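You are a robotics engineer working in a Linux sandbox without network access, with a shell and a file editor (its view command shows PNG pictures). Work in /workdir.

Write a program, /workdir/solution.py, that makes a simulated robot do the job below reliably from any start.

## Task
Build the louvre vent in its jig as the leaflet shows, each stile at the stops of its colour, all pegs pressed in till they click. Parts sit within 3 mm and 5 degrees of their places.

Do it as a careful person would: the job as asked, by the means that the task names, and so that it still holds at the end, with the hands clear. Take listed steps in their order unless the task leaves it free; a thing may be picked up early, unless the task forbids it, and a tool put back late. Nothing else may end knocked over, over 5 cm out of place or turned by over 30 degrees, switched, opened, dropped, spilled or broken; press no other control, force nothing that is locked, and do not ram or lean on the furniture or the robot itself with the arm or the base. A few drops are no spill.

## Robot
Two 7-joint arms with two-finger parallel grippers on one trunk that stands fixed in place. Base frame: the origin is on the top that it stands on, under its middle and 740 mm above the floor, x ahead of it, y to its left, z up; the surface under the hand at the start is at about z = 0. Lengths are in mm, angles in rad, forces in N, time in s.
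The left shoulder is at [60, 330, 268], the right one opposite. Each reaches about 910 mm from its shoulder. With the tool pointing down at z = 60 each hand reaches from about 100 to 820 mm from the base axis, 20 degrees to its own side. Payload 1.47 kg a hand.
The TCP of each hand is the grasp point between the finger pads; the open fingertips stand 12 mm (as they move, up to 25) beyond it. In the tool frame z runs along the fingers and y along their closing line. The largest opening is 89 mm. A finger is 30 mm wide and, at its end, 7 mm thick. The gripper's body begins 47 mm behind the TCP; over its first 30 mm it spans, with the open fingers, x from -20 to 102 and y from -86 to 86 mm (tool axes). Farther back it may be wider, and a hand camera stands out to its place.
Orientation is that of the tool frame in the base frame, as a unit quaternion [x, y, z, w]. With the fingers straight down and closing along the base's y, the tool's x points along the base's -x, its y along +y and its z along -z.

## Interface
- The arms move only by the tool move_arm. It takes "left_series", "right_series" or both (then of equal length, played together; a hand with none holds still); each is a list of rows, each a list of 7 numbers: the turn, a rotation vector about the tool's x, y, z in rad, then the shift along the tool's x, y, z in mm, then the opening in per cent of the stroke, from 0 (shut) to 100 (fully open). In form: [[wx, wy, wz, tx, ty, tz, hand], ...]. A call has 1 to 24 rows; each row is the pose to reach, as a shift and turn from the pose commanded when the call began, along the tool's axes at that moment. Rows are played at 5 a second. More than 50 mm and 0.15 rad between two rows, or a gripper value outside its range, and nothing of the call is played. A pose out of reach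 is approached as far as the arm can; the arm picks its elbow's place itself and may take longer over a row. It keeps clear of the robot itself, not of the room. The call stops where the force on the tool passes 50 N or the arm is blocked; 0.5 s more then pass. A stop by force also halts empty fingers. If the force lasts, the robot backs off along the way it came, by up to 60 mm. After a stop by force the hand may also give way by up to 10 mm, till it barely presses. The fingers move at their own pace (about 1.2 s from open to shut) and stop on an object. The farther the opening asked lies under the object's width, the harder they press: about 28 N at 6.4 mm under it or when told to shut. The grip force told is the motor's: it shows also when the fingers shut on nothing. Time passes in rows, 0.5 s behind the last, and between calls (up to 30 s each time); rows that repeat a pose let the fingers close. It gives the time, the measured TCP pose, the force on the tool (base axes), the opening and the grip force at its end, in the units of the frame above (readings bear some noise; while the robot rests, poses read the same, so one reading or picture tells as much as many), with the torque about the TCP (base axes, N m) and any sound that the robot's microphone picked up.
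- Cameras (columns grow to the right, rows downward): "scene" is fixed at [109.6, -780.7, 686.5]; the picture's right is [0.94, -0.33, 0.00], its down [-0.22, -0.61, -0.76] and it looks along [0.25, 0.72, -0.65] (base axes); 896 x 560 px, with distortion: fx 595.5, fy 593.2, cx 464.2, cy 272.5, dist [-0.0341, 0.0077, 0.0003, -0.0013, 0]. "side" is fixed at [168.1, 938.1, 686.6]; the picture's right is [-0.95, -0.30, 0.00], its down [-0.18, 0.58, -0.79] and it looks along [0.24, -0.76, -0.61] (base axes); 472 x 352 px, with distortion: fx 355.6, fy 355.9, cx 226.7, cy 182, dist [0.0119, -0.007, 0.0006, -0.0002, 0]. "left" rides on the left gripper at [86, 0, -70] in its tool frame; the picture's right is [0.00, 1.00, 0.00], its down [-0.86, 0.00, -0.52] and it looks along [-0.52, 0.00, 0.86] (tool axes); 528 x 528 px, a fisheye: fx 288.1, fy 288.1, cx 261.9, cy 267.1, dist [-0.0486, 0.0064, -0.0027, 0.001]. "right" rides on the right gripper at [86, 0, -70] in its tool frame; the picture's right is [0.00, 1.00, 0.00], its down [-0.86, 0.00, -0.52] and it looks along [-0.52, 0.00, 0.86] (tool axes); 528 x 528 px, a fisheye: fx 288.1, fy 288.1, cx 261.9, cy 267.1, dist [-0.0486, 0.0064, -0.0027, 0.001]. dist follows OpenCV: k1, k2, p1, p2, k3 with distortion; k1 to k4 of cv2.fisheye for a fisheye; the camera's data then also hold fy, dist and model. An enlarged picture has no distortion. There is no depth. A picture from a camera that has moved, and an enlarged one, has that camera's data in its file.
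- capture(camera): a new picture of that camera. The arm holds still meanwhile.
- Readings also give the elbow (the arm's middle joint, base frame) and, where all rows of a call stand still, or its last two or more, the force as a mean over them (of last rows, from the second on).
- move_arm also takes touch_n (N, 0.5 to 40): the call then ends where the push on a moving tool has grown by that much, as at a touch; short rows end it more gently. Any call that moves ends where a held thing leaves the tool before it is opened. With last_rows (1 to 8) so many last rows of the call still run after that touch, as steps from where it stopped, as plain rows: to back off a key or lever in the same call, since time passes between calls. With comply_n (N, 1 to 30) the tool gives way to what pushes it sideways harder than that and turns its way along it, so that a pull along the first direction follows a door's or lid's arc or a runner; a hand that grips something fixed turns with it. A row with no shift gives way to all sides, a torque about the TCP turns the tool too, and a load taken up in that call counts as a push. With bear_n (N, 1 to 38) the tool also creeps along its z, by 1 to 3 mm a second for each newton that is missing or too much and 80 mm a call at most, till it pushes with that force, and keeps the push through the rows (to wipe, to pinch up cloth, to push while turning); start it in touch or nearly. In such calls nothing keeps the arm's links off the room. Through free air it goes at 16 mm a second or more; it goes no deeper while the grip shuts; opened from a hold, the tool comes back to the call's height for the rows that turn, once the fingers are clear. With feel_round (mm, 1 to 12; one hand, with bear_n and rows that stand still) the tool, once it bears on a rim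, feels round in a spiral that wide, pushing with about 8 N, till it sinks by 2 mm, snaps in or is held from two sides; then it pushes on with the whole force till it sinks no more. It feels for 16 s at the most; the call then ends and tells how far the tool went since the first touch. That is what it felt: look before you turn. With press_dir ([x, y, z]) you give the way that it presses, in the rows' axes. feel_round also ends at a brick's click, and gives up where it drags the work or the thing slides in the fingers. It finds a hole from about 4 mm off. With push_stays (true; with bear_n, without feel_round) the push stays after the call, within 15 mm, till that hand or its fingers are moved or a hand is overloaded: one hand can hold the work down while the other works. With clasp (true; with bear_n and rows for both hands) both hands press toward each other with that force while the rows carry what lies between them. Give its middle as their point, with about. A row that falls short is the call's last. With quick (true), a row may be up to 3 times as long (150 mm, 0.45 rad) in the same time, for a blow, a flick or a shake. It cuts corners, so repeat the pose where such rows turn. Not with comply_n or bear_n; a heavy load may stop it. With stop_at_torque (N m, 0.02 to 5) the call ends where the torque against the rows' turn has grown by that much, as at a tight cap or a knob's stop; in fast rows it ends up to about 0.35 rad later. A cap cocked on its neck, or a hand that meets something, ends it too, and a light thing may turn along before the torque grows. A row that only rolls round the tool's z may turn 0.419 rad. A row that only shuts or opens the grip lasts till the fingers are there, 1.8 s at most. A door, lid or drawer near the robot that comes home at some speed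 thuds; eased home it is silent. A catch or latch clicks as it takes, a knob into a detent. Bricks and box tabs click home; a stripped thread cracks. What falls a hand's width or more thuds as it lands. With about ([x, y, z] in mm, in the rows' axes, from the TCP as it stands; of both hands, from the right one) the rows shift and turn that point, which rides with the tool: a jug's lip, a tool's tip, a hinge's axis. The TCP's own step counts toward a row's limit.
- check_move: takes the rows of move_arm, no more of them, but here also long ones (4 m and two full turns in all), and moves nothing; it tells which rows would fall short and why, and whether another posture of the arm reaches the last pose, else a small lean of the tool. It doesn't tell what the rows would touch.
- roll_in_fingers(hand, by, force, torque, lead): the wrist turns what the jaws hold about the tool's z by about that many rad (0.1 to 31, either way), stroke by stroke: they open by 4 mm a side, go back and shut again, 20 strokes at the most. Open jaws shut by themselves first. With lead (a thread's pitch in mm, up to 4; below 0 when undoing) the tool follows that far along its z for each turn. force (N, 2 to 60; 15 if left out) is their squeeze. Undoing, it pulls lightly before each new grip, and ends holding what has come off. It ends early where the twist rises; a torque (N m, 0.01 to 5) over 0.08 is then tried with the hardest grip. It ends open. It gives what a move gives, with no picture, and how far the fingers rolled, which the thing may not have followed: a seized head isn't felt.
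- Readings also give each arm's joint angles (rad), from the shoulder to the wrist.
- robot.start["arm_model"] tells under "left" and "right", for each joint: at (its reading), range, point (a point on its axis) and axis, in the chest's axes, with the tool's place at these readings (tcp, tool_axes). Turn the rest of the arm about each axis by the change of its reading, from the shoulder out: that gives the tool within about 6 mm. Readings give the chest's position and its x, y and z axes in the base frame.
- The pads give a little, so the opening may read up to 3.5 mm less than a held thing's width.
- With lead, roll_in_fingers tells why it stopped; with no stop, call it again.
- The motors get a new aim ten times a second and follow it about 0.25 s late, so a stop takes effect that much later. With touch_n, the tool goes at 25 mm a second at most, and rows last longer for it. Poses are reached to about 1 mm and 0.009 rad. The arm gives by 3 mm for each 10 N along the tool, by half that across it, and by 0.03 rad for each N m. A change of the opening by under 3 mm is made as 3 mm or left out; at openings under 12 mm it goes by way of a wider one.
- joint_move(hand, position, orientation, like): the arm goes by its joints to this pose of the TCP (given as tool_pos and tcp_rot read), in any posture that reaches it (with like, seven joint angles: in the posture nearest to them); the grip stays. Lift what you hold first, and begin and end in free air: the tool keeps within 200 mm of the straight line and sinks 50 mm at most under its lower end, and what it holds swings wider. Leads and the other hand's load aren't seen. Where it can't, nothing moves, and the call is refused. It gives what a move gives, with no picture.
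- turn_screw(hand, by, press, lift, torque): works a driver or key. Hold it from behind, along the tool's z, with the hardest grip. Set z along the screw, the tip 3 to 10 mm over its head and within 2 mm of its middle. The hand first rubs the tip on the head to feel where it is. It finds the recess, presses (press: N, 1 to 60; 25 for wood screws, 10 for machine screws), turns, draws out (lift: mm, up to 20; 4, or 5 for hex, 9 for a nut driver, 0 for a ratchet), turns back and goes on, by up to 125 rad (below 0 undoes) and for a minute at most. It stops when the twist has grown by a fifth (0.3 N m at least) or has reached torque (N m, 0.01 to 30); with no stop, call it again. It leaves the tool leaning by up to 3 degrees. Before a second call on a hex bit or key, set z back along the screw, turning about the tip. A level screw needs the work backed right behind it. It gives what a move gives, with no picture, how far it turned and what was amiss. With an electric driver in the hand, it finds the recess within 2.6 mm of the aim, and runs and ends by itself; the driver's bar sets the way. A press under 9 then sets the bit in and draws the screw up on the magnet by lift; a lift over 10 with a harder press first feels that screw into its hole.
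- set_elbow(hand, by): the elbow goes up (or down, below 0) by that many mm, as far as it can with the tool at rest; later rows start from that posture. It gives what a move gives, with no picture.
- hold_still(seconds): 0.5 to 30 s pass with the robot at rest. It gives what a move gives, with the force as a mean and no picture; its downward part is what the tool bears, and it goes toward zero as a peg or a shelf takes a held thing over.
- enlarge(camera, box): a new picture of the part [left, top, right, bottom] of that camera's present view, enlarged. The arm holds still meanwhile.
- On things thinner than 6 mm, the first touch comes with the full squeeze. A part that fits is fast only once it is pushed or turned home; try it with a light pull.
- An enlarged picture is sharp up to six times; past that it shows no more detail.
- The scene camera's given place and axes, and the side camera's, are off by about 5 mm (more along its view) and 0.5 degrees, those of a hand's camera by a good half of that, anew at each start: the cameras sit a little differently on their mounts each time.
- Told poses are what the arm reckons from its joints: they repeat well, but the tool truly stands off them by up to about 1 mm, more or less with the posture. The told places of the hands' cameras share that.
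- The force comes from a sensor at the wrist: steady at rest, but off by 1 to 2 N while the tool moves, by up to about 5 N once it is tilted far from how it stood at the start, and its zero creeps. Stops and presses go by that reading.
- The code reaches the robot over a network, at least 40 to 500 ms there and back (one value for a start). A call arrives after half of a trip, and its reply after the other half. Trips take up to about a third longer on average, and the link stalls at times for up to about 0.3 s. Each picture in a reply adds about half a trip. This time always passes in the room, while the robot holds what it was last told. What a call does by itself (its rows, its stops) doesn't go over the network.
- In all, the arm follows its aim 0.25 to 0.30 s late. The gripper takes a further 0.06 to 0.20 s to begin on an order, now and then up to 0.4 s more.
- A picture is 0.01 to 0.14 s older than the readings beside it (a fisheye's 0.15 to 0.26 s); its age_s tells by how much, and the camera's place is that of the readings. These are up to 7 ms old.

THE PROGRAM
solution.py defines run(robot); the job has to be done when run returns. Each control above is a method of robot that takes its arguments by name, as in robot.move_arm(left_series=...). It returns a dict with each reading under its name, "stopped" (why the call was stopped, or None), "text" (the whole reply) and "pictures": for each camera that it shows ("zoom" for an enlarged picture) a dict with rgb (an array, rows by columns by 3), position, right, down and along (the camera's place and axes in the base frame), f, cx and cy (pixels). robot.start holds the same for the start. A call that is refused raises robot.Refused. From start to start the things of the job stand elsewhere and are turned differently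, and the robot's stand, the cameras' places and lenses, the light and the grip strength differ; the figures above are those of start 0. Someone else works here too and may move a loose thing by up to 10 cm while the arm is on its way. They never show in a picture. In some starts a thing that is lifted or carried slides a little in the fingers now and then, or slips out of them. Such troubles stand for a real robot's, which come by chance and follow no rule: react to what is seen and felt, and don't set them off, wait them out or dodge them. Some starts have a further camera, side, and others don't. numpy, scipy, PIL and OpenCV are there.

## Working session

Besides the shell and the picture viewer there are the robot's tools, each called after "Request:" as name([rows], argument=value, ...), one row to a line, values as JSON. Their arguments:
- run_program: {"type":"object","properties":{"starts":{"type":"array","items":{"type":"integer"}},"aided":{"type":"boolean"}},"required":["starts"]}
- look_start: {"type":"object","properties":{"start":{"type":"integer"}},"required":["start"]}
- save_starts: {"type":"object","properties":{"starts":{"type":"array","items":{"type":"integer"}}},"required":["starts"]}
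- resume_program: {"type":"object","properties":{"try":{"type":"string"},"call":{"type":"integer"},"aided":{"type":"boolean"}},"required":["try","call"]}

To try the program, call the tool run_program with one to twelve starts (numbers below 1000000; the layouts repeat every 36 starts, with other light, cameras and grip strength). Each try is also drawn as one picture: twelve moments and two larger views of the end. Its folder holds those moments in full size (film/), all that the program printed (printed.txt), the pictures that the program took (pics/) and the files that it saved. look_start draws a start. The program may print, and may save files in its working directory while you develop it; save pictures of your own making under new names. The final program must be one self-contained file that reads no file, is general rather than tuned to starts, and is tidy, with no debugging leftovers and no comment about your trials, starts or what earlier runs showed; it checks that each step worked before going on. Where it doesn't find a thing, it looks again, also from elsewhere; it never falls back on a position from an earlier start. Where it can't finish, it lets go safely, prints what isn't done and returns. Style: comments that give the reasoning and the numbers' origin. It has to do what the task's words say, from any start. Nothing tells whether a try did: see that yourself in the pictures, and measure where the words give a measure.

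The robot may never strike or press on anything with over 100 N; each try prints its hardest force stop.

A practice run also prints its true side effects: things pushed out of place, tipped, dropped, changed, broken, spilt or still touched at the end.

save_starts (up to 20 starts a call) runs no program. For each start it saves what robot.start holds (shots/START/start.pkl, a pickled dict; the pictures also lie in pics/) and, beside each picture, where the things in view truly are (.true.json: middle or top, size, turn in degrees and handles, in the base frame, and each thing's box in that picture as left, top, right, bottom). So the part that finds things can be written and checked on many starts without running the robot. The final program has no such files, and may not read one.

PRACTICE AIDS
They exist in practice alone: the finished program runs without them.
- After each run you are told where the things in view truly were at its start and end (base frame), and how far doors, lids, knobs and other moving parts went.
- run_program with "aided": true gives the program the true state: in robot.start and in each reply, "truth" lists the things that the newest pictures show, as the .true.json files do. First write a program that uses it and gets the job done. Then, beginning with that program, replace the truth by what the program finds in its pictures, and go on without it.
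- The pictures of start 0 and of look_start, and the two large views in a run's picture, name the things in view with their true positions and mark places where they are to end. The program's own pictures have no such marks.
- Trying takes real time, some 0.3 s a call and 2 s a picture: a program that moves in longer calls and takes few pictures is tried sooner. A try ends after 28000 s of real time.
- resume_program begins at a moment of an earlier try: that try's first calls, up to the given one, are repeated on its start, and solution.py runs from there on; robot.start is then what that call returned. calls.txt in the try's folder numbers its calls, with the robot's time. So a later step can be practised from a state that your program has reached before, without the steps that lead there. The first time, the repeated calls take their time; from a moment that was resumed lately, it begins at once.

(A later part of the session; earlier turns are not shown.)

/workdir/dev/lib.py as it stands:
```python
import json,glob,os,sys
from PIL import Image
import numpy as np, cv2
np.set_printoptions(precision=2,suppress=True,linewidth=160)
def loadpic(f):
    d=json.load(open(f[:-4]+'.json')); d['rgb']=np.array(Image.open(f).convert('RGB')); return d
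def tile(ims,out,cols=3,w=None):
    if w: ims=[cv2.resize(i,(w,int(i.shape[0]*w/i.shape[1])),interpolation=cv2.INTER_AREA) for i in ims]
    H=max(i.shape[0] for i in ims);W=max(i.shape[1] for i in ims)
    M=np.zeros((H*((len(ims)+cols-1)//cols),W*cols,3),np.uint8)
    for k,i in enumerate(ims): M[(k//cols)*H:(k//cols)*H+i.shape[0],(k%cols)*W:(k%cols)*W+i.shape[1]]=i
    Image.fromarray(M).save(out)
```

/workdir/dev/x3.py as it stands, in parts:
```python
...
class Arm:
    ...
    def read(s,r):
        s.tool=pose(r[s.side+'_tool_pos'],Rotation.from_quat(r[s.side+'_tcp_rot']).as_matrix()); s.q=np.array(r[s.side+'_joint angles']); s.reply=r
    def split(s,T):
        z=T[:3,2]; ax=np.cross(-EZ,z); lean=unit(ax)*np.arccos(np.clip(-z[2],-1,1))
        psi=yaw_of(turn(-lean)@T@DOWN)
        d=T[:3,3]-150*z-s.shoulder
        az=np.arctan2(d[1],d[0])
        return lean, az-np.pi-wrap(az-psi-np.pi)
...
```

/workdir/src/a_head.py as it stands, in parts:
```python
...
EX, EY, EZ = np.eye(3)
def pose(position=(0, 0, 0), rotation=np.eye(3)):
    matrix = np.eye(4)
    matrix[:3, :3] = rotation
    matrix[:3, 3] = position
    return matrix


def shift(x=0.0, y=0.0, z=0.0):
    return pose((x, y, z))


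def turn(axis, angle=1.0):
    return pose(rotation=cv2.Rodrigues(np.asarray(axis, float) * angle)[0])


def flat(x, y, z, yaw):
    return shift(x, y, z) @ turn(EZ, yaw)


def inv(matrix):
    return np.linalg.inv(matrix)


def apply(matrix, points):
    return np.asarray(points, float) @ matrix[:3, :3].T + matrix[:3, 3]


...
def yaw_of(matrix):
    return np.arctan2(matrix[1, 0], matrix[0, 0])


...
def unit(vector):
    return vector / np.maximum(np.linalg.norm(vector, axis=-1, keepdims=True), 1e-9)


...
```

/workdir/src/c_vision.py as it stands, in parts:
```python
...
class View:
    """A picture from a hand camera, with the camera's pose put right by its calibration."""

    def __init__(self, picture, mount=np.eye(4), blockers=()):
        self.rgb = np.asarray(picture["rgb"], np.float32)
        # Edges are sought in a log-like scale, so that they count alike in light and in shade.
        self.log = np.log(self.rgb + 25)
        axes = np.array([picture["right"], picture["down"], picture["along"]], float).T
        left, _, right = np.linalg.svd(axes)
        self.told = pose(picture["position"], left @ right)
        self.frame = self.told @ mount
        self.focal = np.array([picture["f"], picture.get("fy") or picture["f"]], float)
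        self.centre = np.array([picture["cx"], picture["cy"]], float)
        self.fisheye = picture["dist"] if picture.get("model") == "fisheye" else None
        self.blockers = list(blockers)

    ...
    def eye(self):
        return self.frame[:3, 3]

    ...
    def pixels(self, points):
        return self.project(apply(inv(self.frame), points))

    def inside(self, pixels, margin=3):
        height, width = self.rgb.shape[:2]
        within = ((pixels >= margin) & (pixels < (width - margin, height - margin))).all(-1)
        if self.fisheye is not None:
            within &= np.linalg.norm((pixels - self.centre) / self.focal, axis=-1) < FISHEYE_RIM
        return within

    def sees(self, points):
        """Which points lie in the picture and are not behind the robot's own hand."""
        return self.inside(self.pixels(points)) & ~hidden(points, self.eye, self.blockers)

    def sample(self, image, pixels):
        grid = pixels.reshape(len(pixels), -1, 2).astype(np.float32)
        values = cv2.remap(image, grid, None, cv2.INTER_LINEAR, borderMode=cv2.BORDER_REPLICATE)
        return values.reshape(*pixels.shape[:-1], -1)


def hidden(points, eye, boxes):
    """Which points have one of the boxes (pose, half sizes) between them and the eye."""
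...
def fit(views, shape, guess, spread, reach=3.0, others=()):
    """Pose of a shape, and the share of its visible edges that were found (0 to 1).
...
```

View /workdir/pics/m1.png

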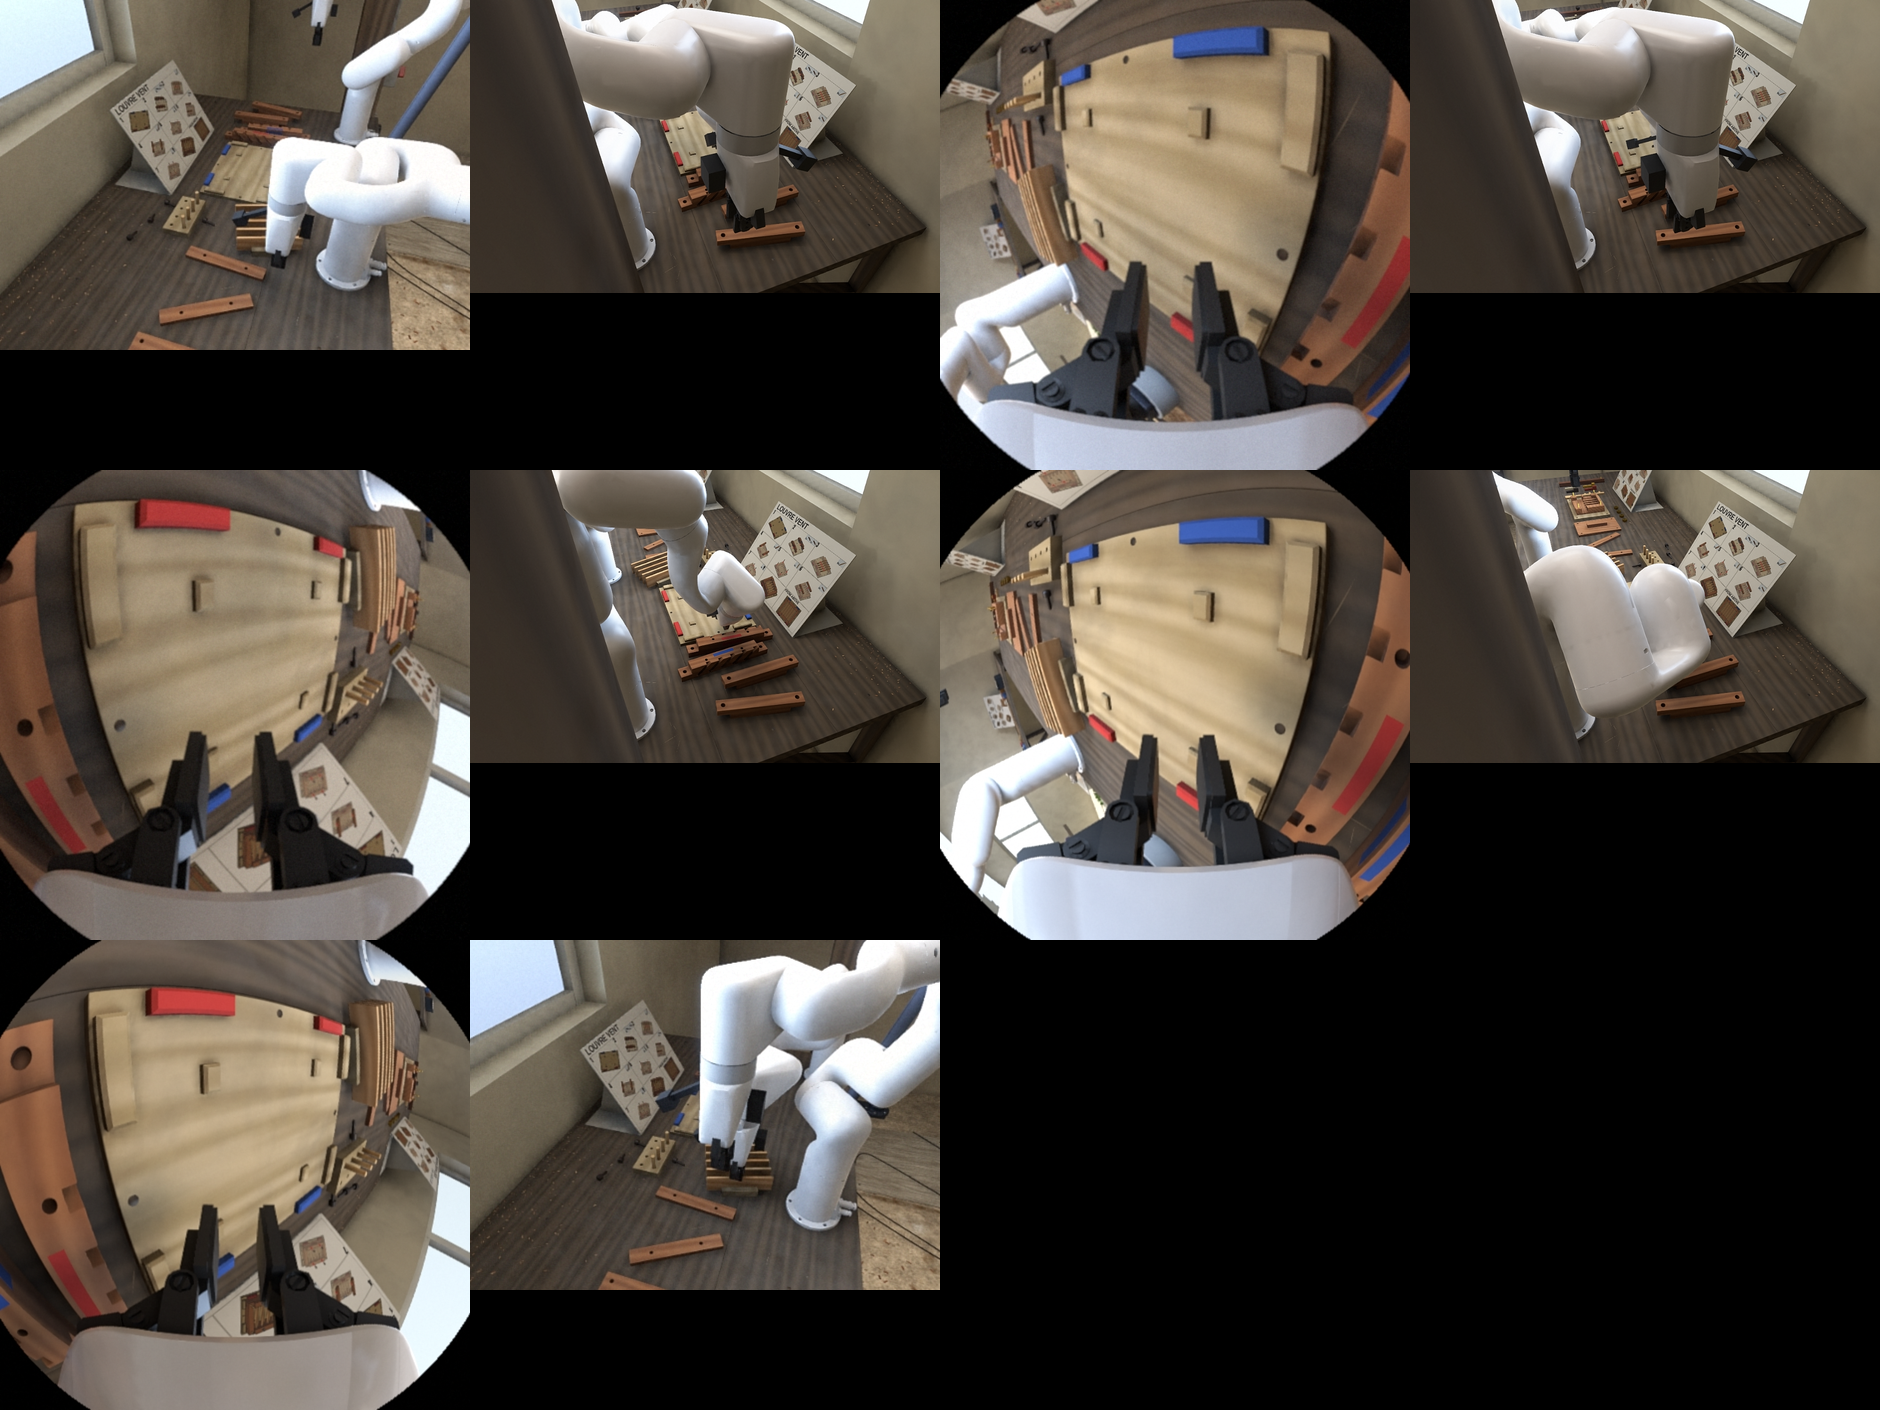

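```bash
cd /workdir; cat > dev/col.py <<'EOF'
import sys; sys.path.insert(0,'dev')
from geo import *
D={}
for s in range(20):
  for side in ('left','right'):
    v=View(loadpic(f'shots/{s}/pics/000_{side}.png')); T=json.load(open(f'shots/{s}/pics/000_{side}.true.json'))['things']
    def col(P):
        px=v.pixels(np.array(P,float)); ok=v.inside(px,20)&(px[:,1]<300)
        if ok.sum()<2: return None
        return np.median(v.sample(v.rgb,px[ok][:,None])[:,0],0)
    l=np.log(v.rgb+4); m=v.rgb[40:280,100:430].reshape(-1,3); m=m[m.sum(1)<np.percentile(m.sum(1),35)]; tab=np.median(m,0)
    f=lambda c:(np.log(c[0]/c[1]),np.log(c[1]/c[2]),np.log(c.mean()))
    D.setdefault('table',[]).append(f(tab))
    for t in T:
        yaw=np.radians(t['yaw']+(90 if 'rail' in t['name'] else 0)); c=np.array(t['centre']); n=t['name']
        if 'stile' in n: P=[c+[d*np.cos(yaw),d*np.sin(yaw),20] for d in (-80,-70,70,80)]
        elif 'rail' in n or 'bead' in n: P=[c+[d*np.cos(yaw),d*np.sin(yaw),c[2]] for d in (-30,-10,10,30)]
        else: continue
        k=col(P)
        if k is not None: D.setdefault(n.split()[-1],[]).append(np.array(f(k))-f(tab))
    a=l[...,0]-l[...,1]; b=l[...,1]-l[...,2]
    for n,mk in (('red',a>0.7),('blue',(b<-0.4)&(v.rgb[...,2]>100)),('tan',(b>0.15)&(a<0.25)&(v.rgb.mean(2)>2*tab.mean()))):
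        mk=mk.copy(); mk[290:]=0
        if mk.sum()>30: D.setdefault(n,[]).append(np.array(f(np.median(v.rgb[mk]+1,0)))-f(tab))
for n,x in D.items(): x=np.array(x); print(n,len(x),np.percentile(x,[0,10,50,90,100],axis=0).T.round(2).tolist())
print(loadpic('shots/3/pics/000_left.png').keys(), [ (round(loadpic(f'shots/{s}/pics/000_left.png')['f']),loadpic(f'shots/{s}/pics/000_left.png')['rgb'].shape[0]) for s in range(20)])
EOF
python3 dev/col.py
```

```text
table 40 [[0.0, 0.02, 0.1, 0.15, 0.2], [0.0, 0.04, 0.1, 0.18, 0.22], [3.85, 4.01, 4.24, 4.44, 4.58]]
stile 51 [[0.18, 0.21, 0.23, 0.27, 0.31], [0.11, 0.14, 0.18, 0.21, 0.25], [0.16, 0.26, 0.56, 0.67, 0.78]]
bead 40 [[0.16, 0.19, 0.23, 0.26, 0.28], [0.15, 0.16, 0.18, 0.2, 0.2], [0.38, 0.45, 0.59, 0.77, 0.89]]
red 40 [[0.74, 0.81, 0.87, 0.9, 1.11], [-0.14, -0.1, -0.07, -0.05, 0.17], [-1.4, 0.33, 0.48, 0.64, 0.7]]
blue 40 [[-0.58, -0.56, -0.52, -0.46, -0.42], [-0.81, -0.78, -0.74, -0.69, -0.61], [0.31, 0.33, 0.48, 0.64, 0.68]]
tan 40 [[-0.07, -0.05, -0.02, 0.07, 0.14], [0.02, 0.07, 0.1, 0.13, 0.17], [0.74, 0.79, 0.87, 1.04, 1.13]]
rail 38 [[0.21, 0.22, 0.25, 0.28, 0.29], [0.14, 0.17, 0.2, 0.23, 0.26], [0.35, 0.38, 0.46, 0.61, 0.67]]
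dict_keys(['position', 'right', 'down', 'along', 'f', 'cx', 'cy', 'fy', 'dist', 'model', 'age_s', 'rgb']) [(288, 528), (288, 528), (288, 528), (288, 528), (288, 528), (288, 528), (288, 528), (288, 528), (288, 528), (288, 528), (288, 528), (288, 528), (288, 528), (288, 528), (288, 528), (288, 528), (288, 528), (288, 528), (288, 528), (288, 528)]
```

```bash
cd /workdir; cat > src/b0_shape.py <<'EOF'

# ---------------------------------------------------------------------------------------------
# The shapes of the kit and of the hand. Sizes were measured in enlarged pictures of them.
# ---------------------------------------------------------------------------------------------

def box(x0, x1, y0, y1, z0, z1):
    """A box as its middle's pose and its half sizes."""
    low, high = np.array([x0, y0, z0], float), np.array([x1, y1, z1], float)
    return pose((low + high) / 2), np.abs(high - low) / 2


def lattice(one_box, pitch):
    middle, half = one_box
    axes = [np.linspace(-size, size, int(np.ceil(2 * size / pitch)) + 1) for size in half]
    return apply(middle, np.stack(np.meshgrid(*axes), -1).reshape(-1, 3))


class Shape:
    """A rigid thing: points along its edges, patches of known colour and the boxes it fills."""

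    def __init__(self, name, symmetric=False):
        self.name = name
        self.symmetric = symmetric      # the same after half a turn about its z
        self.points, self.tangents = np.zeros((0, 3)), np.zeros((0, 3))
        self.patches, self.boxes = [], []

    def add(self, points, tangents):
        self.points = np.vstack([self.points, points])
        self.tangents = np.vstack([self.tangents, np.broadcast_to(tangents, points.shape)])

    def line(self, start, end, pitch=3.0):
        start, end = np.array(start, float), np.array(end, float)
        count = max(2, round(np.linalg.norm(end - start) / pitch))
        self.add(start + np.outer((np.arange(count) + 0.5) / count, end - start), unit(end - start))

    def rectangle(self, x0, x1, y0, y1, z, pitch=3.0):
        corners = [(x0, y0, z), (x1, y0, z), (x1, y1, z), (x0, y1, z)]
        for start, end in zip(corners, corners[1:] + corners[:1]):
            self.line(start, end, pitch)

    def ring(self, x, y, z, radius, count=20):
        angles = np.arange(count) * 2 * np.pi / count
        out = np.c_[np.cos(angles), np.sin(angles), 0 * angles]
        self.add((x, y, z) + radius * out, np.cross(EZ, out))

    def hole(self, x, y, z, radius):
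        self.ring(x, y, z, radius)
        self.patch("dark", x - 1, x + 1, y - 1, y + 1, z)

    def cuboid(self, x0, x1, y0, y1, z0, z1):
        self.rectangle(x0, x1, y0, y1, z0)
        self.rectangle(x0, x1, y0, y1, z1)
        for x, y in itertools.product((x0, x1), (y0, y1)):
            self.line((x, y, z0), (x, y, z1))
        self.solid(x0, x1, y0, y1, z0, z1)

    def patch(self, colour, x0, x1, y0, y1, z):
        self.patches.append((colour, lattice(box(x0, x1, y0, y1, z, z), 14)))

    def solid(self, x0, x1, y0, y1, z0, z1):
        self.boxes.append(box(x0, x1, y0, y1, z0, z1))

    def solids(self, place, grow=0.0):
        return [(place @ middle, half + grow) for middle, half in self.boxes]

    def body(self, pitch):
        return np.vstack([lattice(one, pitch) for one in self.boxes])

    def edges(self, eye):
        """The edge points, with their tangents, that an eye sees (all in the shape's frame)."""
        # The boxes are shrunk a little, or each would hide its own edges.
        shown = ~hidden(self.points, eye, self.solids(np.eye(4), -0.25))
        return self.points[shown], self.tangents[shown]


class Peg(Shape):
    """A round thing along z, from (z, radius) pairs. Its outline depends on where the eye is."""

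    def __init__(self, name, profile, rims, colour):
        super().__init__(name, symmetric=True)
        self.profile = np.array(profile, float)
        self.length, self.width = self.profile[-1, 0], 2 * self.profile[:, 1].max()
        self.rims = rims
        for (z0, r0), (z1, r1) in zip(profile, profile[1:]):
            if z1 > z0:
                radius = 0.85 * max(r0, r1)     # a square post that the round one nearly covers
                self.solid(-radius, radius, -radius, radius, z0, z1)
                heights = np.arange(z0 + 2, z1 - 1, 3.0)
                if len(heights) > 2:
                    self.patches.append((colour, np.outer(heights, EZ)))

    def edges(self, eye):
        outline = Shape(self.name)
        bearing, distance = np.arctan2(eye[1], eye[0]), max(np.hypot(eye[0], eye[1]), 1e-6)
        for (z0, r0), (z1, r1) in zip(self.profile, self.profile[1:]):
            if z1 > z0:
                # Sight lines graze a cone where its radius, carried on to the eye's level, is
                # the eye's distance from the axis times the cosine of the angle round it.
                cosine = (r0 + (r1 - r0) * (eye[2] - z0) / (z1 - z0)) / distance
                for side in (-1, 1) if abs(cosine) < 1 else ():
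                    angle = bearing + side * np.arccos(cosine)
                    out = np.array([np.cos(angle), np.sin(angle), 0])
                    outline.line(r0 * out + z0 * EZ, r1 * out + z1 * EZ, 1.0)
        for z, radius in self.profile[self.rims]:
            outline.ring(0, 0, z, radius, round(5 * radius))
        rays = outline.points[:, None] + unit(eye - outline.points)[:, None] * np.arange(0.5, 50)[:, None]
        radii = np.interp(rays[..., 2], *self.profile.T, left=0, right=0)
        shown = ~(np.hypot(rays[..., 0], rays[..., 1]) < radii - 0.2).any(1)
        return outline.points[shown], outline.tangents[shown]


# The jig's frame is the frame of the whole job: its origin is on the bench under the middle of
# the plate, x points from the red stops to the blue ones, z up.
PLATE = 12.0                    # the plate's thickness
FRAME_TOP = PLATE + 40          # the top of stiles and rails in the jig
STILE_X, RAIL_Y = 91.0, 117.0   # middles of the stiles and the rails; the corner holes are there
BUTTON_Y = 54.0                 # the button pegs' holes, along a stile
GROOVE_PITCH, GROOVE_MOUTH = 36.0, 19.0     # a groove's mouth lies that far beyond its pitch mark
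GROOVE_WIDTH, GROOVE_LENGTH = 8.9, 49.5     # the grooves slant by 45 degrees
BLOCK_TOP, BLOCK_FLOOR = 24.0, 8.0          # the peg block's top and the floor of its holes
BLOCK_HOLES = (-51.0, -17.0, 17.0, 51.0)    # along it; wide ones at y = 18, narrow ones at -18


def make_jig():
    jig = Shape("jig")
    jig.rectangle(-125, 125, -152, 152, PLATE)
    jig.solid(-125, 125, -152, 152, 0, PLATE)
    for a in (-1, 1):
        jig.ring(116 * a, 0, PLATE, 3.75)
        jig.ring(0, 142 * a, PLATE, 3.75)
        for b in (-1, 1):
            jig.patch("blue" if a > 0 else "red", 113 * a, 118 * a, 68 * b, 112 * b, PLATE + 10)
            for x0, x1, y0, y1, height in ((107.5, 123.5, 60, 120, 10), (50, 110, 132.5, 150.2, 10),
                                           (55, 74.5, 65 - 5 * b, 79 - 5 * b, 6)):
                for inset, z in ((0, 0), (0, height - 2.5), (2.5, height)):     # chamfered stops
                    corners = (a * (x0 + inset), a * (x1 - inset), b * (y0 + inset), b * (y1 - inset))
                    jig.rectangle(*corners, PLATE + z, 4.0)
                    if z:
                        jig.solid(*corners, PLATE, PLATE + z)
    return jig


def make_stile(colour, grooved):
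    """x along it, the way the grooves rise; grooved is the sign of y on the grooves' side."""
    stile = Shape(colour + " stile")
    stile.rectangle(-101.5, 101.5, -16, 16, 40)
    stile.rectangle(-132, 132, -16, 16, 0)
    stile.solid(-101.5, 101.5, -16, 16, 0, 40)
    stile.solid(-132, 132, -16, 16, 0, 20)
    stile.rectangle(-30, 30, -2 * grooved, -12 * grooved, 40)
    stile.patch(colour, -25, 25, -6 * grooved, -8 * grooved, 40)
    for a in (-1, 1):
        stile.rectangle(101.5 * a, 132 * a, -16, 16, 20)
        stile.hole(BUTTON_Y * a, 0, 40, 3.55)
        stile.hole(RAIL_Y * a, 0, 20, 5.15)
        stile.patch("brown", 66 * a, 96 * a, -10 * grooved, 2 * grooved, 40)
        for b in (-16, 16):
            stile.line((132 * a, b, 0), (132 * a, b, 20))
            stile.line((101.5 * a, b, 20), (101.5 * a, b, 40))
    down, across = unit(np.array([[-1.0, 0, -1], [1, 0, -1]]))
    for k in range(-2, 3):
        mouth = np.array([k * GROOVE_PITCH + GROOVE_MOUTH, 16 * grooved, 40])
        lips = [mouth + a * GROOVE_WIDTH / 2 ** 0.5 * EX for a in (-1, 1)]
        ends = [mouth + GROOVE_LENGTH * down + a * GROOVE_WIDTH / 2 * across for a in (-1, 1)]
        floor = -8 * grooved * EY
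        stile.line(lips[0] + floor, lips[1] + floor, 2)
        for lip, end in zip(lips, ends):
            stile.line(lip, lip + floor, 2)
            stile.line(lip, end, 4)
    return stile


def make_rail():
    rail = Shape("rail", symmetric=True)
    rail.cuboid(-107, 107, -15, 15, 20, 40)
    rail.cuboid(-74.6, 74.6, -15, 15, 0, 20)
    # The two halves are of one piece: no edge runs between them.
    real = (rail.points[:, 2] != 20) | (np.abs(rail.points[:, 0]) > 74.5)
    rail.points, rail.tangents = rail.points[real], rail.tangents[real]
    for a in (-1, 1):
        rail.hole(STILE_X * a, 0, 40, 5.15)
        rail.patch("brown", 5 * a, 78 * a, -8, 8, 40)
    return rail


def make_bead():
    bead = Shape("cover bead", symmetric=True)
    bead.cuboid(-100, 100, -16, 16, 0, 12)
    bead.patch("brown", -40, 40, -9, 9, 12)
    for a in (-1, 1):
        bead.hole(BUTTON_Y * a, 0, 12, 3.8)
        bead.patch("brown", 66 * a, 94 * a, -9, 9, 12)
    return bead


def make_slat():
    """x along it, y through it, z across its width, from its middle."""
    slat = Shape("slat", symmetric=True)
    # Its edges are rounded by about 1 mm: they show at the middle of the rounding.
    slat.cuboid(-81.7, 81.7, -3.8, 3.8, -21.7, 21.7)
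    for x in (-52, 0, 52):
        slat.patch("pale", x - 24, x + 24, 0, 0, 22)
    return slat


def make_block():
    block = Shape("peg block")
    block.cuboid(-69, 69, -36, 36, 0, BLOCK_TOP)
    block.patch("tan", -60, 60, -30, -8, BLOCK_TOP)
    for x in BLOCK_HOLES:
        block.ring(x, -18, BLOCK_TOP, 4.1)
        block.ring(x, 18, BLOCK_TOP, 5.7)
    return block


JIG, RAIL, BEAD, SLAT, BLOCK = make_jig(), make_rail(), make_bead(), make_slat(), make_block()
RED_STILE, BLUE_STILE = make_stile("red", 1), make_stile("blue", -1)
CORNER_PEG = Peg("corner peg", [(0, 3.5), (4, 5), (53, 5), (54, 4.2)], [0, 3], "pale")
BUTTON_PEG = Peg("button peg", [(0, 2.25), (4.3, 3.3), (26, 3.3), (26, 8), (35.6, 8), (38.4, 5.1)],
                 [0, 3, 4, 5], "black")

CAMERA_AT = np.array([86.0, 0, -70])        # a hand camera in the tool's frame
FISHEYE_RIM = 1.02                          # beyond this radius, in focal lengths, all is black
FULL_GAP = 88.8


def fingertip(gap):
    """How far the fingertips stand beyond the TCP: they swing on 55 mm links, from 12 when open."""
    return np.sqrt(55 ** 2 - (35.5 - (FULL_GAP - gap) / 2) ** 2) - 30


def hand_boxes(gap):
    """The hand in the tool's frame: fingers (the first four boxes), links, body, camera, wrist."""
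    tip, half = fingertip(gap), gap / 2
    boxes = [box(-15, 15, a * half, a * (half + 7), tip - 38, tip) for a in (-1, 1)]
    boxes += [box(-10, 10, a * half, a * (half + 14), tip - 50, tip - 11) for a in (-1, 1)]
    boxes += [box(-20, 20, a * half, a * (half + 26), -47, tip - 38) for a in (-1, 1)]
    reach = max(half + 42, 58)
    return boxes + [box(-20, 20, -reach, reach, -77, -47), box(-39, 39, -60, 60, -160, -72),
                    box(40, 102, -20, 20, -120, -47), box(-68, -39, -26, 26, -145, -90),
                    box(-52, 52, -52, 52, -300, -160)]

EOF
cat > src/d_find.py <<'EOF'

# ---------------------------------------------------------------------------------------------
# Finding: a picture is laid flat at the height of a part's top, and searched for that top
# ---------------------------------------------------------------------------------------------

def bench_tint(rgb):
    """The bench's colour in a picture from above it: that of the darker third of the middle."""
    pixels = np.asarray(rgb, float)[40:280, 100:430].reshape(-1, 3)
    return np.median(pixels[pixels.sum(1) <= np.percentile(pixels.sum(1), 35)], axis=0)


def ramp(values, zero, one):
    return np.clip((values - zero) / (one - zero), 0, 1)


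class Plan:
    """What a view shows of the level z around a point, as a map of edges and colours."""

    BEARINGS = 12

    def __init__(self, view, centre, radius, z, grain):
        self.z, self.grain = z, grain
        ticks = np.arange(-radius, radius, grain)
        self.corner = np.array(centre[:2], float) - radius
        x, y = np.meshgrid(ticks + centre[0], ticks + centre[1], indexing="ij")
        points = np.stack([x, y, 0 * x + z], -1)
        self.seen = view.sees(points)
        fine = view.focal[0] * grain / max(view.eye[2] - z, 50)      # picture pixels to a cell
        self.rgb = view.sample(cv2.GaussianBlur(view.rgb, (0, 0), max(0.4 * fine, 0.3)), view.pixels(points))
        self.colours = self.colour_maps(view.tint)

    def colour_maps(self, tint):
        """How well each cell has each colour. Ratios to the bench's take out the camera's cast."""
        red, green, blue = np.moveaxis(np.log((cv2.GaussianBlur(self.rgb, (0, 0), 0.8) + 2) / tint), -1, 0)
        warm, yellow, light = red - green, green - blue, (red + green + blue) / 3

        def disc(size):
            return cv2.getStructuringElement(cv2.MORPH_ELLIPSE, (int(size / self.grain) | 1,) * 2)

        floor = np.percentile(light[self.seen], 20) if self.seen.any() else 0
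        maps = {
            "red": ramp(warm, 0.4, 0.6),
            "blue": ramp(yellow, -0.25, -0.45),
            "brown": ramp(warm, 0.09, 0.17) * ramp(warm, 0.6, 0.45) * ramp(yellow, 0.0, 0.08),
            "tan": ramp(warm, 0.13, 0.07) * ramp(yellow, -0.02, 0.05) * ramp(light - floor, 0.2, 0.45),
            "pale": ramp(warm, 0.3, 0.22) * ramp(yellow, 0.04, 0.13) * ramp(light - floor, 0.4, 0.7),
            "dark": ramp(cv2.morphologyEx(light, cv2.MORPH_BLACKHAT, disc(16)), 0.1, 0.3),
            "black": ramp(cv2.morphologyEx(light, cv2.MORPH_BLACKHAT, disc(34)), 0.08, 0.3) * ramp(warm, 0.2, 0.1),
        }
        return {name: (values * self.seen).astype(np.float32) for name, values in maps.items()}

    def edge_maps(self):
        """For each bearing of an edge's normal, how strong such an edge is in or next to a cell."""
        log = cv2.GaussianBlur(np.log(self.rgb + 25), (0, 0), 0.8)
        dx, dy = np.gradient(log, axis=(0, 1))
        xx, xy, yy = (dx * dx).sum(-1), (dx * dy).sum(-1), (dy * dy).sum(-1)
        inner = ndimage.binary_erosion(self.seen, iterations=3)
        maps = []
        for angle in np.arange(self.BEARINGS) * np.pi / self.BEARINGS:
            power = np.maximum((xx - yy) * np.cos(2 * angle) + 2 * xy * np.sin(2 * angle), 0)
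            strength = (power / (power + 0.06 ** 2) * inner).astype(np.float32)
            maps.append(cv2.GaussianBlur(cv2.dilate(strength, np.ones((2, 2))), (0, 0), 0.8))
        return maps

    def cells(self, points):
        return np.round((points[..., :2] - self.corner) / self.grain).astype(int)

    def search(self, shape, rest, count, yaw_step):
        """The likeliest places of a shape that lies as in the pose rest, but for x, y and yaw."""
        points, tangents = shape.edges(apply(inv(rest), 1e4 * EZ))
        points, tangents = apply(rest, points), tangents @ rest[:3, :3].T
        level = (np.abs(points[:, 2] - self.z) < 7) & (np.abs(tangents[:, 2]) < 0.5)
        every = max(1, level.sum() // 70)
        points, tangents = points[level][::every], tangents[level][::every]
        patches = [(colour, apply(rest, spots)) for colour, spots in shape.patches]
        patches = [(colour, spots) for colour, spots in patches if abs(spots[0, 2] - self.z) < 12]
        pad = int(np.linalg.norm(points[:, :2], axis=1).max() / self.grain) + 3
        edges = [np.pad(values, pad) for values in self.edge_maps()]
        colours = {colour: np.pad(self.colours[colour], pad) for colour, _ in patches}
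        size = len(self.seen)

        def mean_over(maps, spots):
            total = np.zeros((size, size), np.float32)
            for values, (i, j) in zip(maps, np.round(spots[:, :2] / self.grain).astype(int) + pad):
                total += values[i:i + size, j:j + size]
            return total / len(spots)

        best, best_yaw = np.zeros((size, size), np.float32), np.zeros((size, size))
        upright = shape.symmetric and abs(rest[2, 2]) > 0.9
        for yaw in np.arange(0, np.pi if upright else 2 * np.pi, yaw_step):
            spin = turn(EZ, yaw)
            normals = np.arctan2(tangents[:, 1], tangents[:, 0]) + yaw + np.pi / 2
            bearings = np.round(normals / np.pi * self.BEARINGS).astype(int) % self.BEARINGS
            score = mean_over([edges[k] for k in bearings], apply(spin, points))
            score *= 0.1 + sum(mean_over(itertools.repeat(colours[colour]), apply(spin, spots[::1 + len(spots) // 8]))
                               for colour, spots in patches) / max(len(patches), 1)
            best_yaw[score > best] = yaw
            best = np.maximum(best, score)
        places = []
        for _ in range(count):
            i, j = np.unravel_index(best.argmax(), best.shape)
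            if best[i, j] < 0.12:
                break
            place = flat(*(self.corner + self.grain * np.array([i, j])), 0, best_yaw[i, j]) @ rest
            places.append(place)
            filled = self.cells(apply(place, shape.body(2.0)))
            for cell in filled[((filled >= 0) & (filled < size)).all(1)]:
                best[max(cell[0] - 2, 0):cell[0] + 3, max(cell[1] - 2, 0):cell[1] + 3] = 0
        return places

    def looks_like(self, shape, place):
        """How well the patches that are in sight have their colours: the worst of them, 0 to 1."""
        marks = []
        for colour, spots in shape.patches:
            spots = apply(place, spots)
            i, j = np.clip(self.cells(spots), 0, len(self.seen) - 1).T
            if abs(spots[0, 2] - self.z) < 12 and self.seen[i, j].mean() > 0.5:
                marks.append(self.colours[colour][i, j][self.seen[i, j]].mean())
        return min(marks) if len(marks) > len(shape.patches) / 3 else 0.0

EOF
sed -i 's/def __init__(self, picture, mount=np.eye(4), blockers=()):/def __init__(self, picture, mount=np.eye(4), blockers=(), tint=None):/; s/        self.blockers = list(blockers)/        self.blockers, self.tint = list(blockers), tint/' src/c_vision.py
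cat > dev/t_find.py <<'EOF'
import sys,time; sys.path.insert(0,'dev')
from lib import *
for f in ('a_head','b0_shape','c_vision','d_find'): exec(open(f'src/{f}.py').read())
CAM=pose((86,0,-70),np.array([[0,1,0],[-0.8558,0,-0.5173],[-0.5173,0,0.8558]]).T)
K=[(JIG,np.eye(4),12,'jig',1),(RED_STILE,np.eye(4),40,'red-',2),(BLUE_STILE,np.eye(4),40,'blue-',2),(RAIL,np.eye(4),40,'rail',4),(BEAD,np.eye(4),12,'bead',4),(SLAT,shift(z=30),52,'slat',7),(BLOCK,np.eye(4),24,'block',2)]
for s in map(int,sys.argv[1:]):
  for side in ('right','left'):
    p=loadpic(f'shots/{s}/pics/000_{side}.png'); v=View(p,tint=bench_tint(p['rgb'])); T=json.load(open(f'shots/{s}/pics/000_{side}.true.json'))['things']
    tool=v.told@inv(CAM); v.blockers=[(tool@m,h+2) for m,h in hand_boxes(88)[:8]]
    out=[]; t0=time.time()
    for sh,rest,z,key,n in K:
        if (side=='right')!=(key in ('jig','red-','blue-','rail')): continue
        pl=Plan(v,v.eye+[80,0,0],400,z,2.0); out.append(key+':')
        for P in pl.search(sh,rest,n,0.04):
            P,q=fit([v],sh,P,[.005,.005,.04,5,5,4],5); c=pl.looks_like(sh,P)
            d=min([np.hypot(*(P[:2,3]-t['centre'][:2])) for t in T if key in t['name']],default=-1)
            out.append(f"[{q:.2f} {c:.2f} "+(f"{d:.0f}]" if d>=0 else f"{P[0,3]:.0f},{P[1,3]:.0f},{np.degrees(yaw_of(P)):.0f}]"))
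    print(s,side[0],' '.join(out),f'{time.time()-t0:.1f}s')
EOF
python3 dev/t_find.py $(seq 0 19)
```

```text
0 r jig: [0.71 1.00 365,18,-0] red-: [0.72 0.86 3] [0.73 0.00 73] blue-: [0.78 0.92 3] [0.67 0.00 79] rail: [0.84 0.27 3] [0.85 0.46 2] [0.55 0.01 158] [0.39 0.43 142] 4.1s
0 l bead: [0.87 0.68 8] [0.91 0.29 7] [0.31 0.04 87] [0.41 0.00 104] slat: [0.76 0.82 9] [0.79 1.00 9] [0.94 0.76 9] [0.79 0.64 5] [0.65 0.49 14] [0.41 0.68 295] [0.35 0.62 108] block: [0.77 0.94 481,280,90] [0.42 0.74 238,279,-72] 2.2s
1 r jig: [0.71 1.00 367,13,-0] red-: [0.86 1.00 2] [0.79 0.00 68] blue-: [0.85 1.00 2] [0.80 0.00 65] rail: [0.88 1.00 4] [0.62 0.00 160] [0.55 0.02 116] [0.87 1.00 2] 4.0s
1 l bead: [0.91 0.98 3] [0.93 0.86 1] [0.61 0.22 202] [0.47 0.86 606] slat: [0.85 1.00 3] [0.79 0.88 3] [0.87 0.77 3] [0.72 0.68 4] [0.81 0.87 3] [0.41 0.89 159] [0.64 0.05 159] block: [0.76 0.75 492,281,90] [0.33 1.00 443,-48,-87] 2.3s
2 r jig: [0.77 1.00 368,12,-0] red-: [0.79 1.00 4] [0.83 0.00 87] blue-: [0.85 1.00 4] [0.71 0.00 81] rail: [0.88 0.85 4] [0.55 0.00 174] [0.45 0.59 33] [0.44 0.00 133] 3.8s
2 l bead: [0.94 1.00 4] [0.85 0.98 3] [0.33 0.17 118] [0.47 0.00 124] slat: [0.87 0.97 4] [0.76 0.77 4] [0.90 0.75 4] [0.84 0.61 4] [0.95 0.66 4] [0.44 0.00 265] [0.47 0.23 138] block: [0.77 1.00 486,280,90] [0.47 0.00 256,259,103] 2.1s
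3 r jig: [0.66 0.00 310,11,-0] red-: [0.86 1.00 6] [0.79 0.00 78] blue-: [0.83 0.69 6] [0.80 0.00 71] rail: [0.82 1.00 7] [0.80 0.50 6] [0.38 0.35 68] [0.51 0.00 143] 3.7s
3 l bead: [0.85 1.00 1] [0.30 0.12 90] [0.28 0.33 122] [0.28 0.24 56] slat: [0.70 0.89 0] [0.68 0.49 1] [0.75 0.60 22] [0.69 0.77 13] [0.67 0.40 33] [0.25 0.69 148] [0.31 0.17 102] block: [0.68 0.94 440,279,90] [0.30 0.98 400,-56,-90] 2.1s
4 r jig: [0.74 0.00 360,14,0] red-: [0.77 0.99 5] [0.78 0.00 105] blue-: [0.82 0.99 5] [0.70 0.00 111] rail: [0.86 1.00 5] [0.89 1.00 5] [0.57 0.00 111] [0.50 0.00 144] 3.7s
4 l bead: [0.83 0.99 3] [0.88 1.00 3] [0.70 0.00 82] [0.70 0.00 180] slat: [0.94 0.97 3] [0.78 0.91 4] [0.86 0.78 4] [0.89 0.73 3] [0.79 0.54 3] [0.37 0.51 267] [0.35 0.41 123] block: [0.69 1.00 485,280,90] [0.38 0.99 307,173,-1] 2.1s
5 r jig: [0.65 1.00 361,18,0] red-: [0.67 1.00 4] [0.68 0.00 81] blue-: [0.71 1.00 4] [0.60 0.00 87] rail: [0.79 1.00 4] [0.50 0.00 178] [0.35 0.14 92] [0.37 0.05 69] 3.6s
5 l bead: [0.93 1.00 3] [0.92 0.88 3] [0.32 0.25 197] [0.34 0.06 169] slat: [0.62 0.80 9] [0.79 1.00 3] [0.92 1.00 3] [0.95 1.00 3] [0.95 0.98 3] [0.37 0.67 144] [0.33 0.66 314] block: [0.74 0.93 435,250,92] [0.30 0.94 450,-66,-90] 2.1s
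6 r jig: [0.74 1.00 366,14,-0] red-: [0.77 0.94 2] [0.80 0.00 95] blue-: [0.85 0.77 2] [0.72 0.00 93] rail: [0.88 0.88 2] [0.51 0.00 36] [0.69 0.00 142] [0.89 0.66 1] 3.7s
6 l bead: [0.95 1.00 1] [0.93 1.00 1] [0.38 0.25 62] [0.51 0.12 569] slat: [0.85 1.00 2] [0.89 0.88 2] [0.94 0.80 1] [0.65 0.58 20] [0.79 0.64 2] [0.38 0.48 321] [0.48 0.00 274] block: [0.83 0.96 490,280,90] [0.40 0.65 252,237,13] 2.3s
7 r jig: [0.73 1.00 360,16,0] red-: [0.87 1.00 5] [0.78 0.00 90] blue-: [0.83 1.00 5] [0.82 0.00 97] rail: [0.89 1.00 5] [0.59 0.00 129] [0.63 0.00 81] [0.33 0.67 44] 3.9s
7 l bead: [0.92 1.00 4] [0.93 0.91 5] [0.43 0.00 112] [0.65 0.00 103] slat: [0.83 0.98 4] [0.79 0.75 5] [0.79 0.11 4] [0.96 0.17 5] [0.42 0.50 58] [0.37 0.25 320] [0.41 0.66 71] block: [0.76 0.94 453,286,95] [0.50 0.69 228,236,3] 2.2s
8 r jig: [0.67 1.00 366,13,-0] red-: [0.70 0.85 3] [0.71 0.00 91] blue-: [0.76 0.91 3] [0.66 0.00 86] rail: [0.85 1.00 2] [0.53 0.00 164] [0.41 0.00 105] [0.33 0.69 26] 3.8s
8 l bead: [0.95 1.00 2] [0.96 0.99 3] [0.61 0.08 567] [0.41 0.25 90] slat: [0.83 0.97 3] [0.79 0.84 4] [0.89 0.85 3] [0.95 0.84 2] [0.79 0.68 3] [0.49 0.23 106] [0.64 0.09 130] block: [0.79 0.90 472,298,89] [0.35 0.96 449,-62,-89] 2.3s
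9 r jig: [0.71 1.00 366,20,0] red-: [0.89 1.00 5] [0.77 0.00 57] blue-: [0.83 1.00 5] [0.82 0.00 68] rail: [0.84 1.00 5] [0.86 0.00 3] [0.60 0.80 134] [0.61 0.00 79] 4.1s
9 l bead: [0.92 0.75 1] [0.92 0.70 1] [0.61 0.00 588] [0.51 0.00 79] slat: [0.80 0.75 2] [0.81 0.00 10] [0.79 0.60 2] [0.85 0.57 2] [0.89 0.69 2] [0.47 0.67 139] [0.51 0.00 28] block: [0.74 0.96 489,285,92] [0.32 0.95 448,-61,-88] 2.4s
10 r jig: [0.70 1.00 364,13,-0] red-: [0.69 0.21 2] [0.72 0.00 72] blue-: [0.77 0.13 2] [0.65 0.00 68] rail: [0.83 0.07 2] [0.74 0.00 4] [0.57 0.00 163] [0.38 0.47 105] 3.8s
10 l bead: [0.92 0.98 4] [0.94 0.72 3] [0.47 0.00 93] [0.34 0.18 128] slat: [0.97 0.99 4] [0.79 0.90 4] [0.93 0.85 4] [0.71 0.86 3] [0.89 0.90 4] [0.50 0.00 258] [0.49 0.00 207] block: [0.71 0.95 462,278,76] [0.36 1.00 450,92,-90] 2.2s
11 r jig: [0.68 1.00 313,-334,0] red-: [0.70 0.99 2] [0.71 0.00 72] blue-: [0.75 0.66 2] [0.65 0.00 75] rail: [0.83 0.05 2] [0.48 0.48 150] [0.33 0.50 120] [0.36 0.00 108] 3.8s
11 l bead: [0.96 1.00 1] [0.97 1.00 1] [0.35 0.24 32] [0.62 0.00 93] slat: [0.80 0.78 17] [0.79 0.51 20] [0.72 0.48 31] [0.36 0.41 220] [0.37 0.22 103] [0.66 0.37 35] [0.28 0.80 145] block: [0.82 0.76 559,-105,92] [0.50 0.55 197,-73,107] 2.2s
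12 r jig: [0.68 1.00 362,12,-0] red-: [0.70 1.00 4] [0.70 0.00 82] blue-: [0.74 1.00 4] [0.62 0.00 80] rail: [0.80 1.00 3] [0.79 1.00 4] [0.38 0.20 80] [0.39 0.29 546] 4.1s
12 l bead: [0.91 0.62 5] [0.93 0.49 6] [0.30 0.13 82] [0.68 0.02 143] slat: [0.90 1.00 5] [0.80 0.86 4] [0.94 0.91 5] [0.89 1.00 5] [0.67 0.77 5] [0.43 0.79 75] [0.47 0.86 244] block: [0.78 1.00 504,286,89] [0.29 0.71 324,231,-0] 2.5s
13 r jig: [0.70 1.00 363,11,-0] red-: [0.76 0.00 95] [0.73 1.00 5] blue-: [0.81 1.00 4] [0.70 0.00 93] rail: [0.85 0.90 5] [0.59 0.00 173] [0.56 0.31 119] [0.60 0.34 554] 4.1s
13 l bead: [0.89 0.96 3] [0.91 0.93 3] [0.34 0.15 91] [0.27 0.15 46] slat: [0.81 0.90 3] [0.77 0.89 4] [0.73 0.58 4] [0.88 0.68 3] [0.40 0.82 150] [0.94 0.52 3] [0.41 0.66 57] block: [0.73 0.97 490,281,90] [0.26 0.57 446,270,114] 2.4s
14 r jig: [0.72 1.00 362,65,0] red-: [0.85 1.00 2] [0.76 0.00 138] blue-: [0.80 1.00 1] [0.79 0.00 140] rail: [0.87 1.00 1] [0.81 1.00 1] [0.61 0.00 212] [0.47 0.00 100] 4.0s
14 l bead: [0.94 1.00 3] [0.83 1.00 3] [0.53 0.00 189] [0.37 0.21 176] slat: [0.71 1.00 3] [0.46 0.86 269] [0.78 0.87 8] [0.73 0.40 39] [0.42 0.80 95] [0.46 0.31 172] [0.69 0.20 55] block: [0.77 0.95 492,329,90] [0.37 1.00 453,154,-90] 2.3s
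15 r jig: [0.73 1.00 362,17,-0] red-: [0.74 1.00 4] [0.77 0.00 75] blue-: [0.83 1.00 3] [0.71 0.00 78] rail: [0.88 1.00 4] [0.84 1.00 3] [0.53 0.00 177] [0.45 0.01 111] 4.1s
15 l bead: [0.89 1.00 3] [0.32 0.35 61] [0.30 0.09 96] [0.30 0.25 59] slat: [0.73 1.00 4] [0.68 1.00 3] [0.87 1.00 2] [0.85 1.00 3] [0.93 1.00 3] [0.41 0.00 256] [0.50 0.76 69] block: [0.75 0.96 487,280,90] [0.31 0.95 449,-60,-90] 2.4s
16 r jig: [0.73 1.00 313,64,0] red-: [0.80 0.94 2] [0.84 0.00 93] blue-: [0.73 0.00 89] [0.87 0.98 2] rail: [0.86 1.00 2] [0.54 0.00 172] [0.37 0.58 38] [0.31 0.37 140] 4.1s
16 l bead: [0.50 0.00 111] [0.30 0.17 69] [0.29 0.14 113] [0.97 1.00 4] slat: [0.77 0.91 4] [0.91 0.94 3] [0.87 0.78 11] [0.97 0.94 5] [0.78 0.56 24] [0.34 0.00 13] [0.24 0.34 17] block: [0.79 0.92 485,304,91] [0.34 0.99 396,148,-90] 2.5s
17 r jig: [0.73 1.00 364,14,0] red-: [0.80 0.00 89] [0.81 1.00 1] blue-: [0.85 1.00 2] [0.26 0.36 25] rail: [0.91 0.93 2] [0.46 0.52 58] [0.59 0.76 129] [0.37 0.34 27] 4.3s
17 l bead: [0.96 1.00 3] [0.95 1.00 2] [0.62 0.00 106] [0.69 0.05 227] slat: [0.96 0.99 2] [0.90 0.87 4] [0.95 0.63 1] [0.86 0.69 1] [0.85 0.48 1] [0.42 0.36 202] [0.43 0.62 291] block: [0.81 0.93 491,280,90] [0.40 0.65 251,275,-87] 2.3s
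18 r jig: [0.71 1.00 370,14,-0] red-: [0.90 1.00 4] [0.69 0.00 75] blue-: [0.74 0.95 4] [0.84 0.00 72] rail: [0.83 1.00 4] [0.84 0.87 3] [0.72 0.00 154] [0.54 0.00 76] 4.1s
18 l bead: [0.94 1.00 1] [0.95 0.98 1] [0.35 0.00 141] [0.60 0.94 625] slat: [0.78 0.99 1] [0.76 1.00 3] [0.94 0.00 5] [0.40 0.94 152] [0.44 0.73 128] [0.73 0.54 25] [0.58 0.00 145] block: [0.76 0.95 419,254,91] [0.31 0.47 277,264,20] 2.4s
19 r jig: [0.70 0.00 311,-336,-0] red-: [0.78 1.00 5] [0.78 0.00 75] blue-: [0.83 0.65 5] [0.71 0.00 74] rail: [0.87 0.95 5] [0.74 0.89 4] [0.43 0.99 20] [0.52 0.00 142] 4.2s
19 l bead: [0.83 1.00 1] [0.89 1.00 2] [0.27 0.15 79] [0.34 0.00 152] slat: [0.31 0.73 195] [0.41 0.44 215] [0.36 0.45 329] [0.47 0.22 249] [0.31 0.75 312] [0.61 0.00 333] [0.40 0.66 127] block: [0.72 0.90 471,-81,107] [0.36 1.00 400,-244,-90] 2.4s
```

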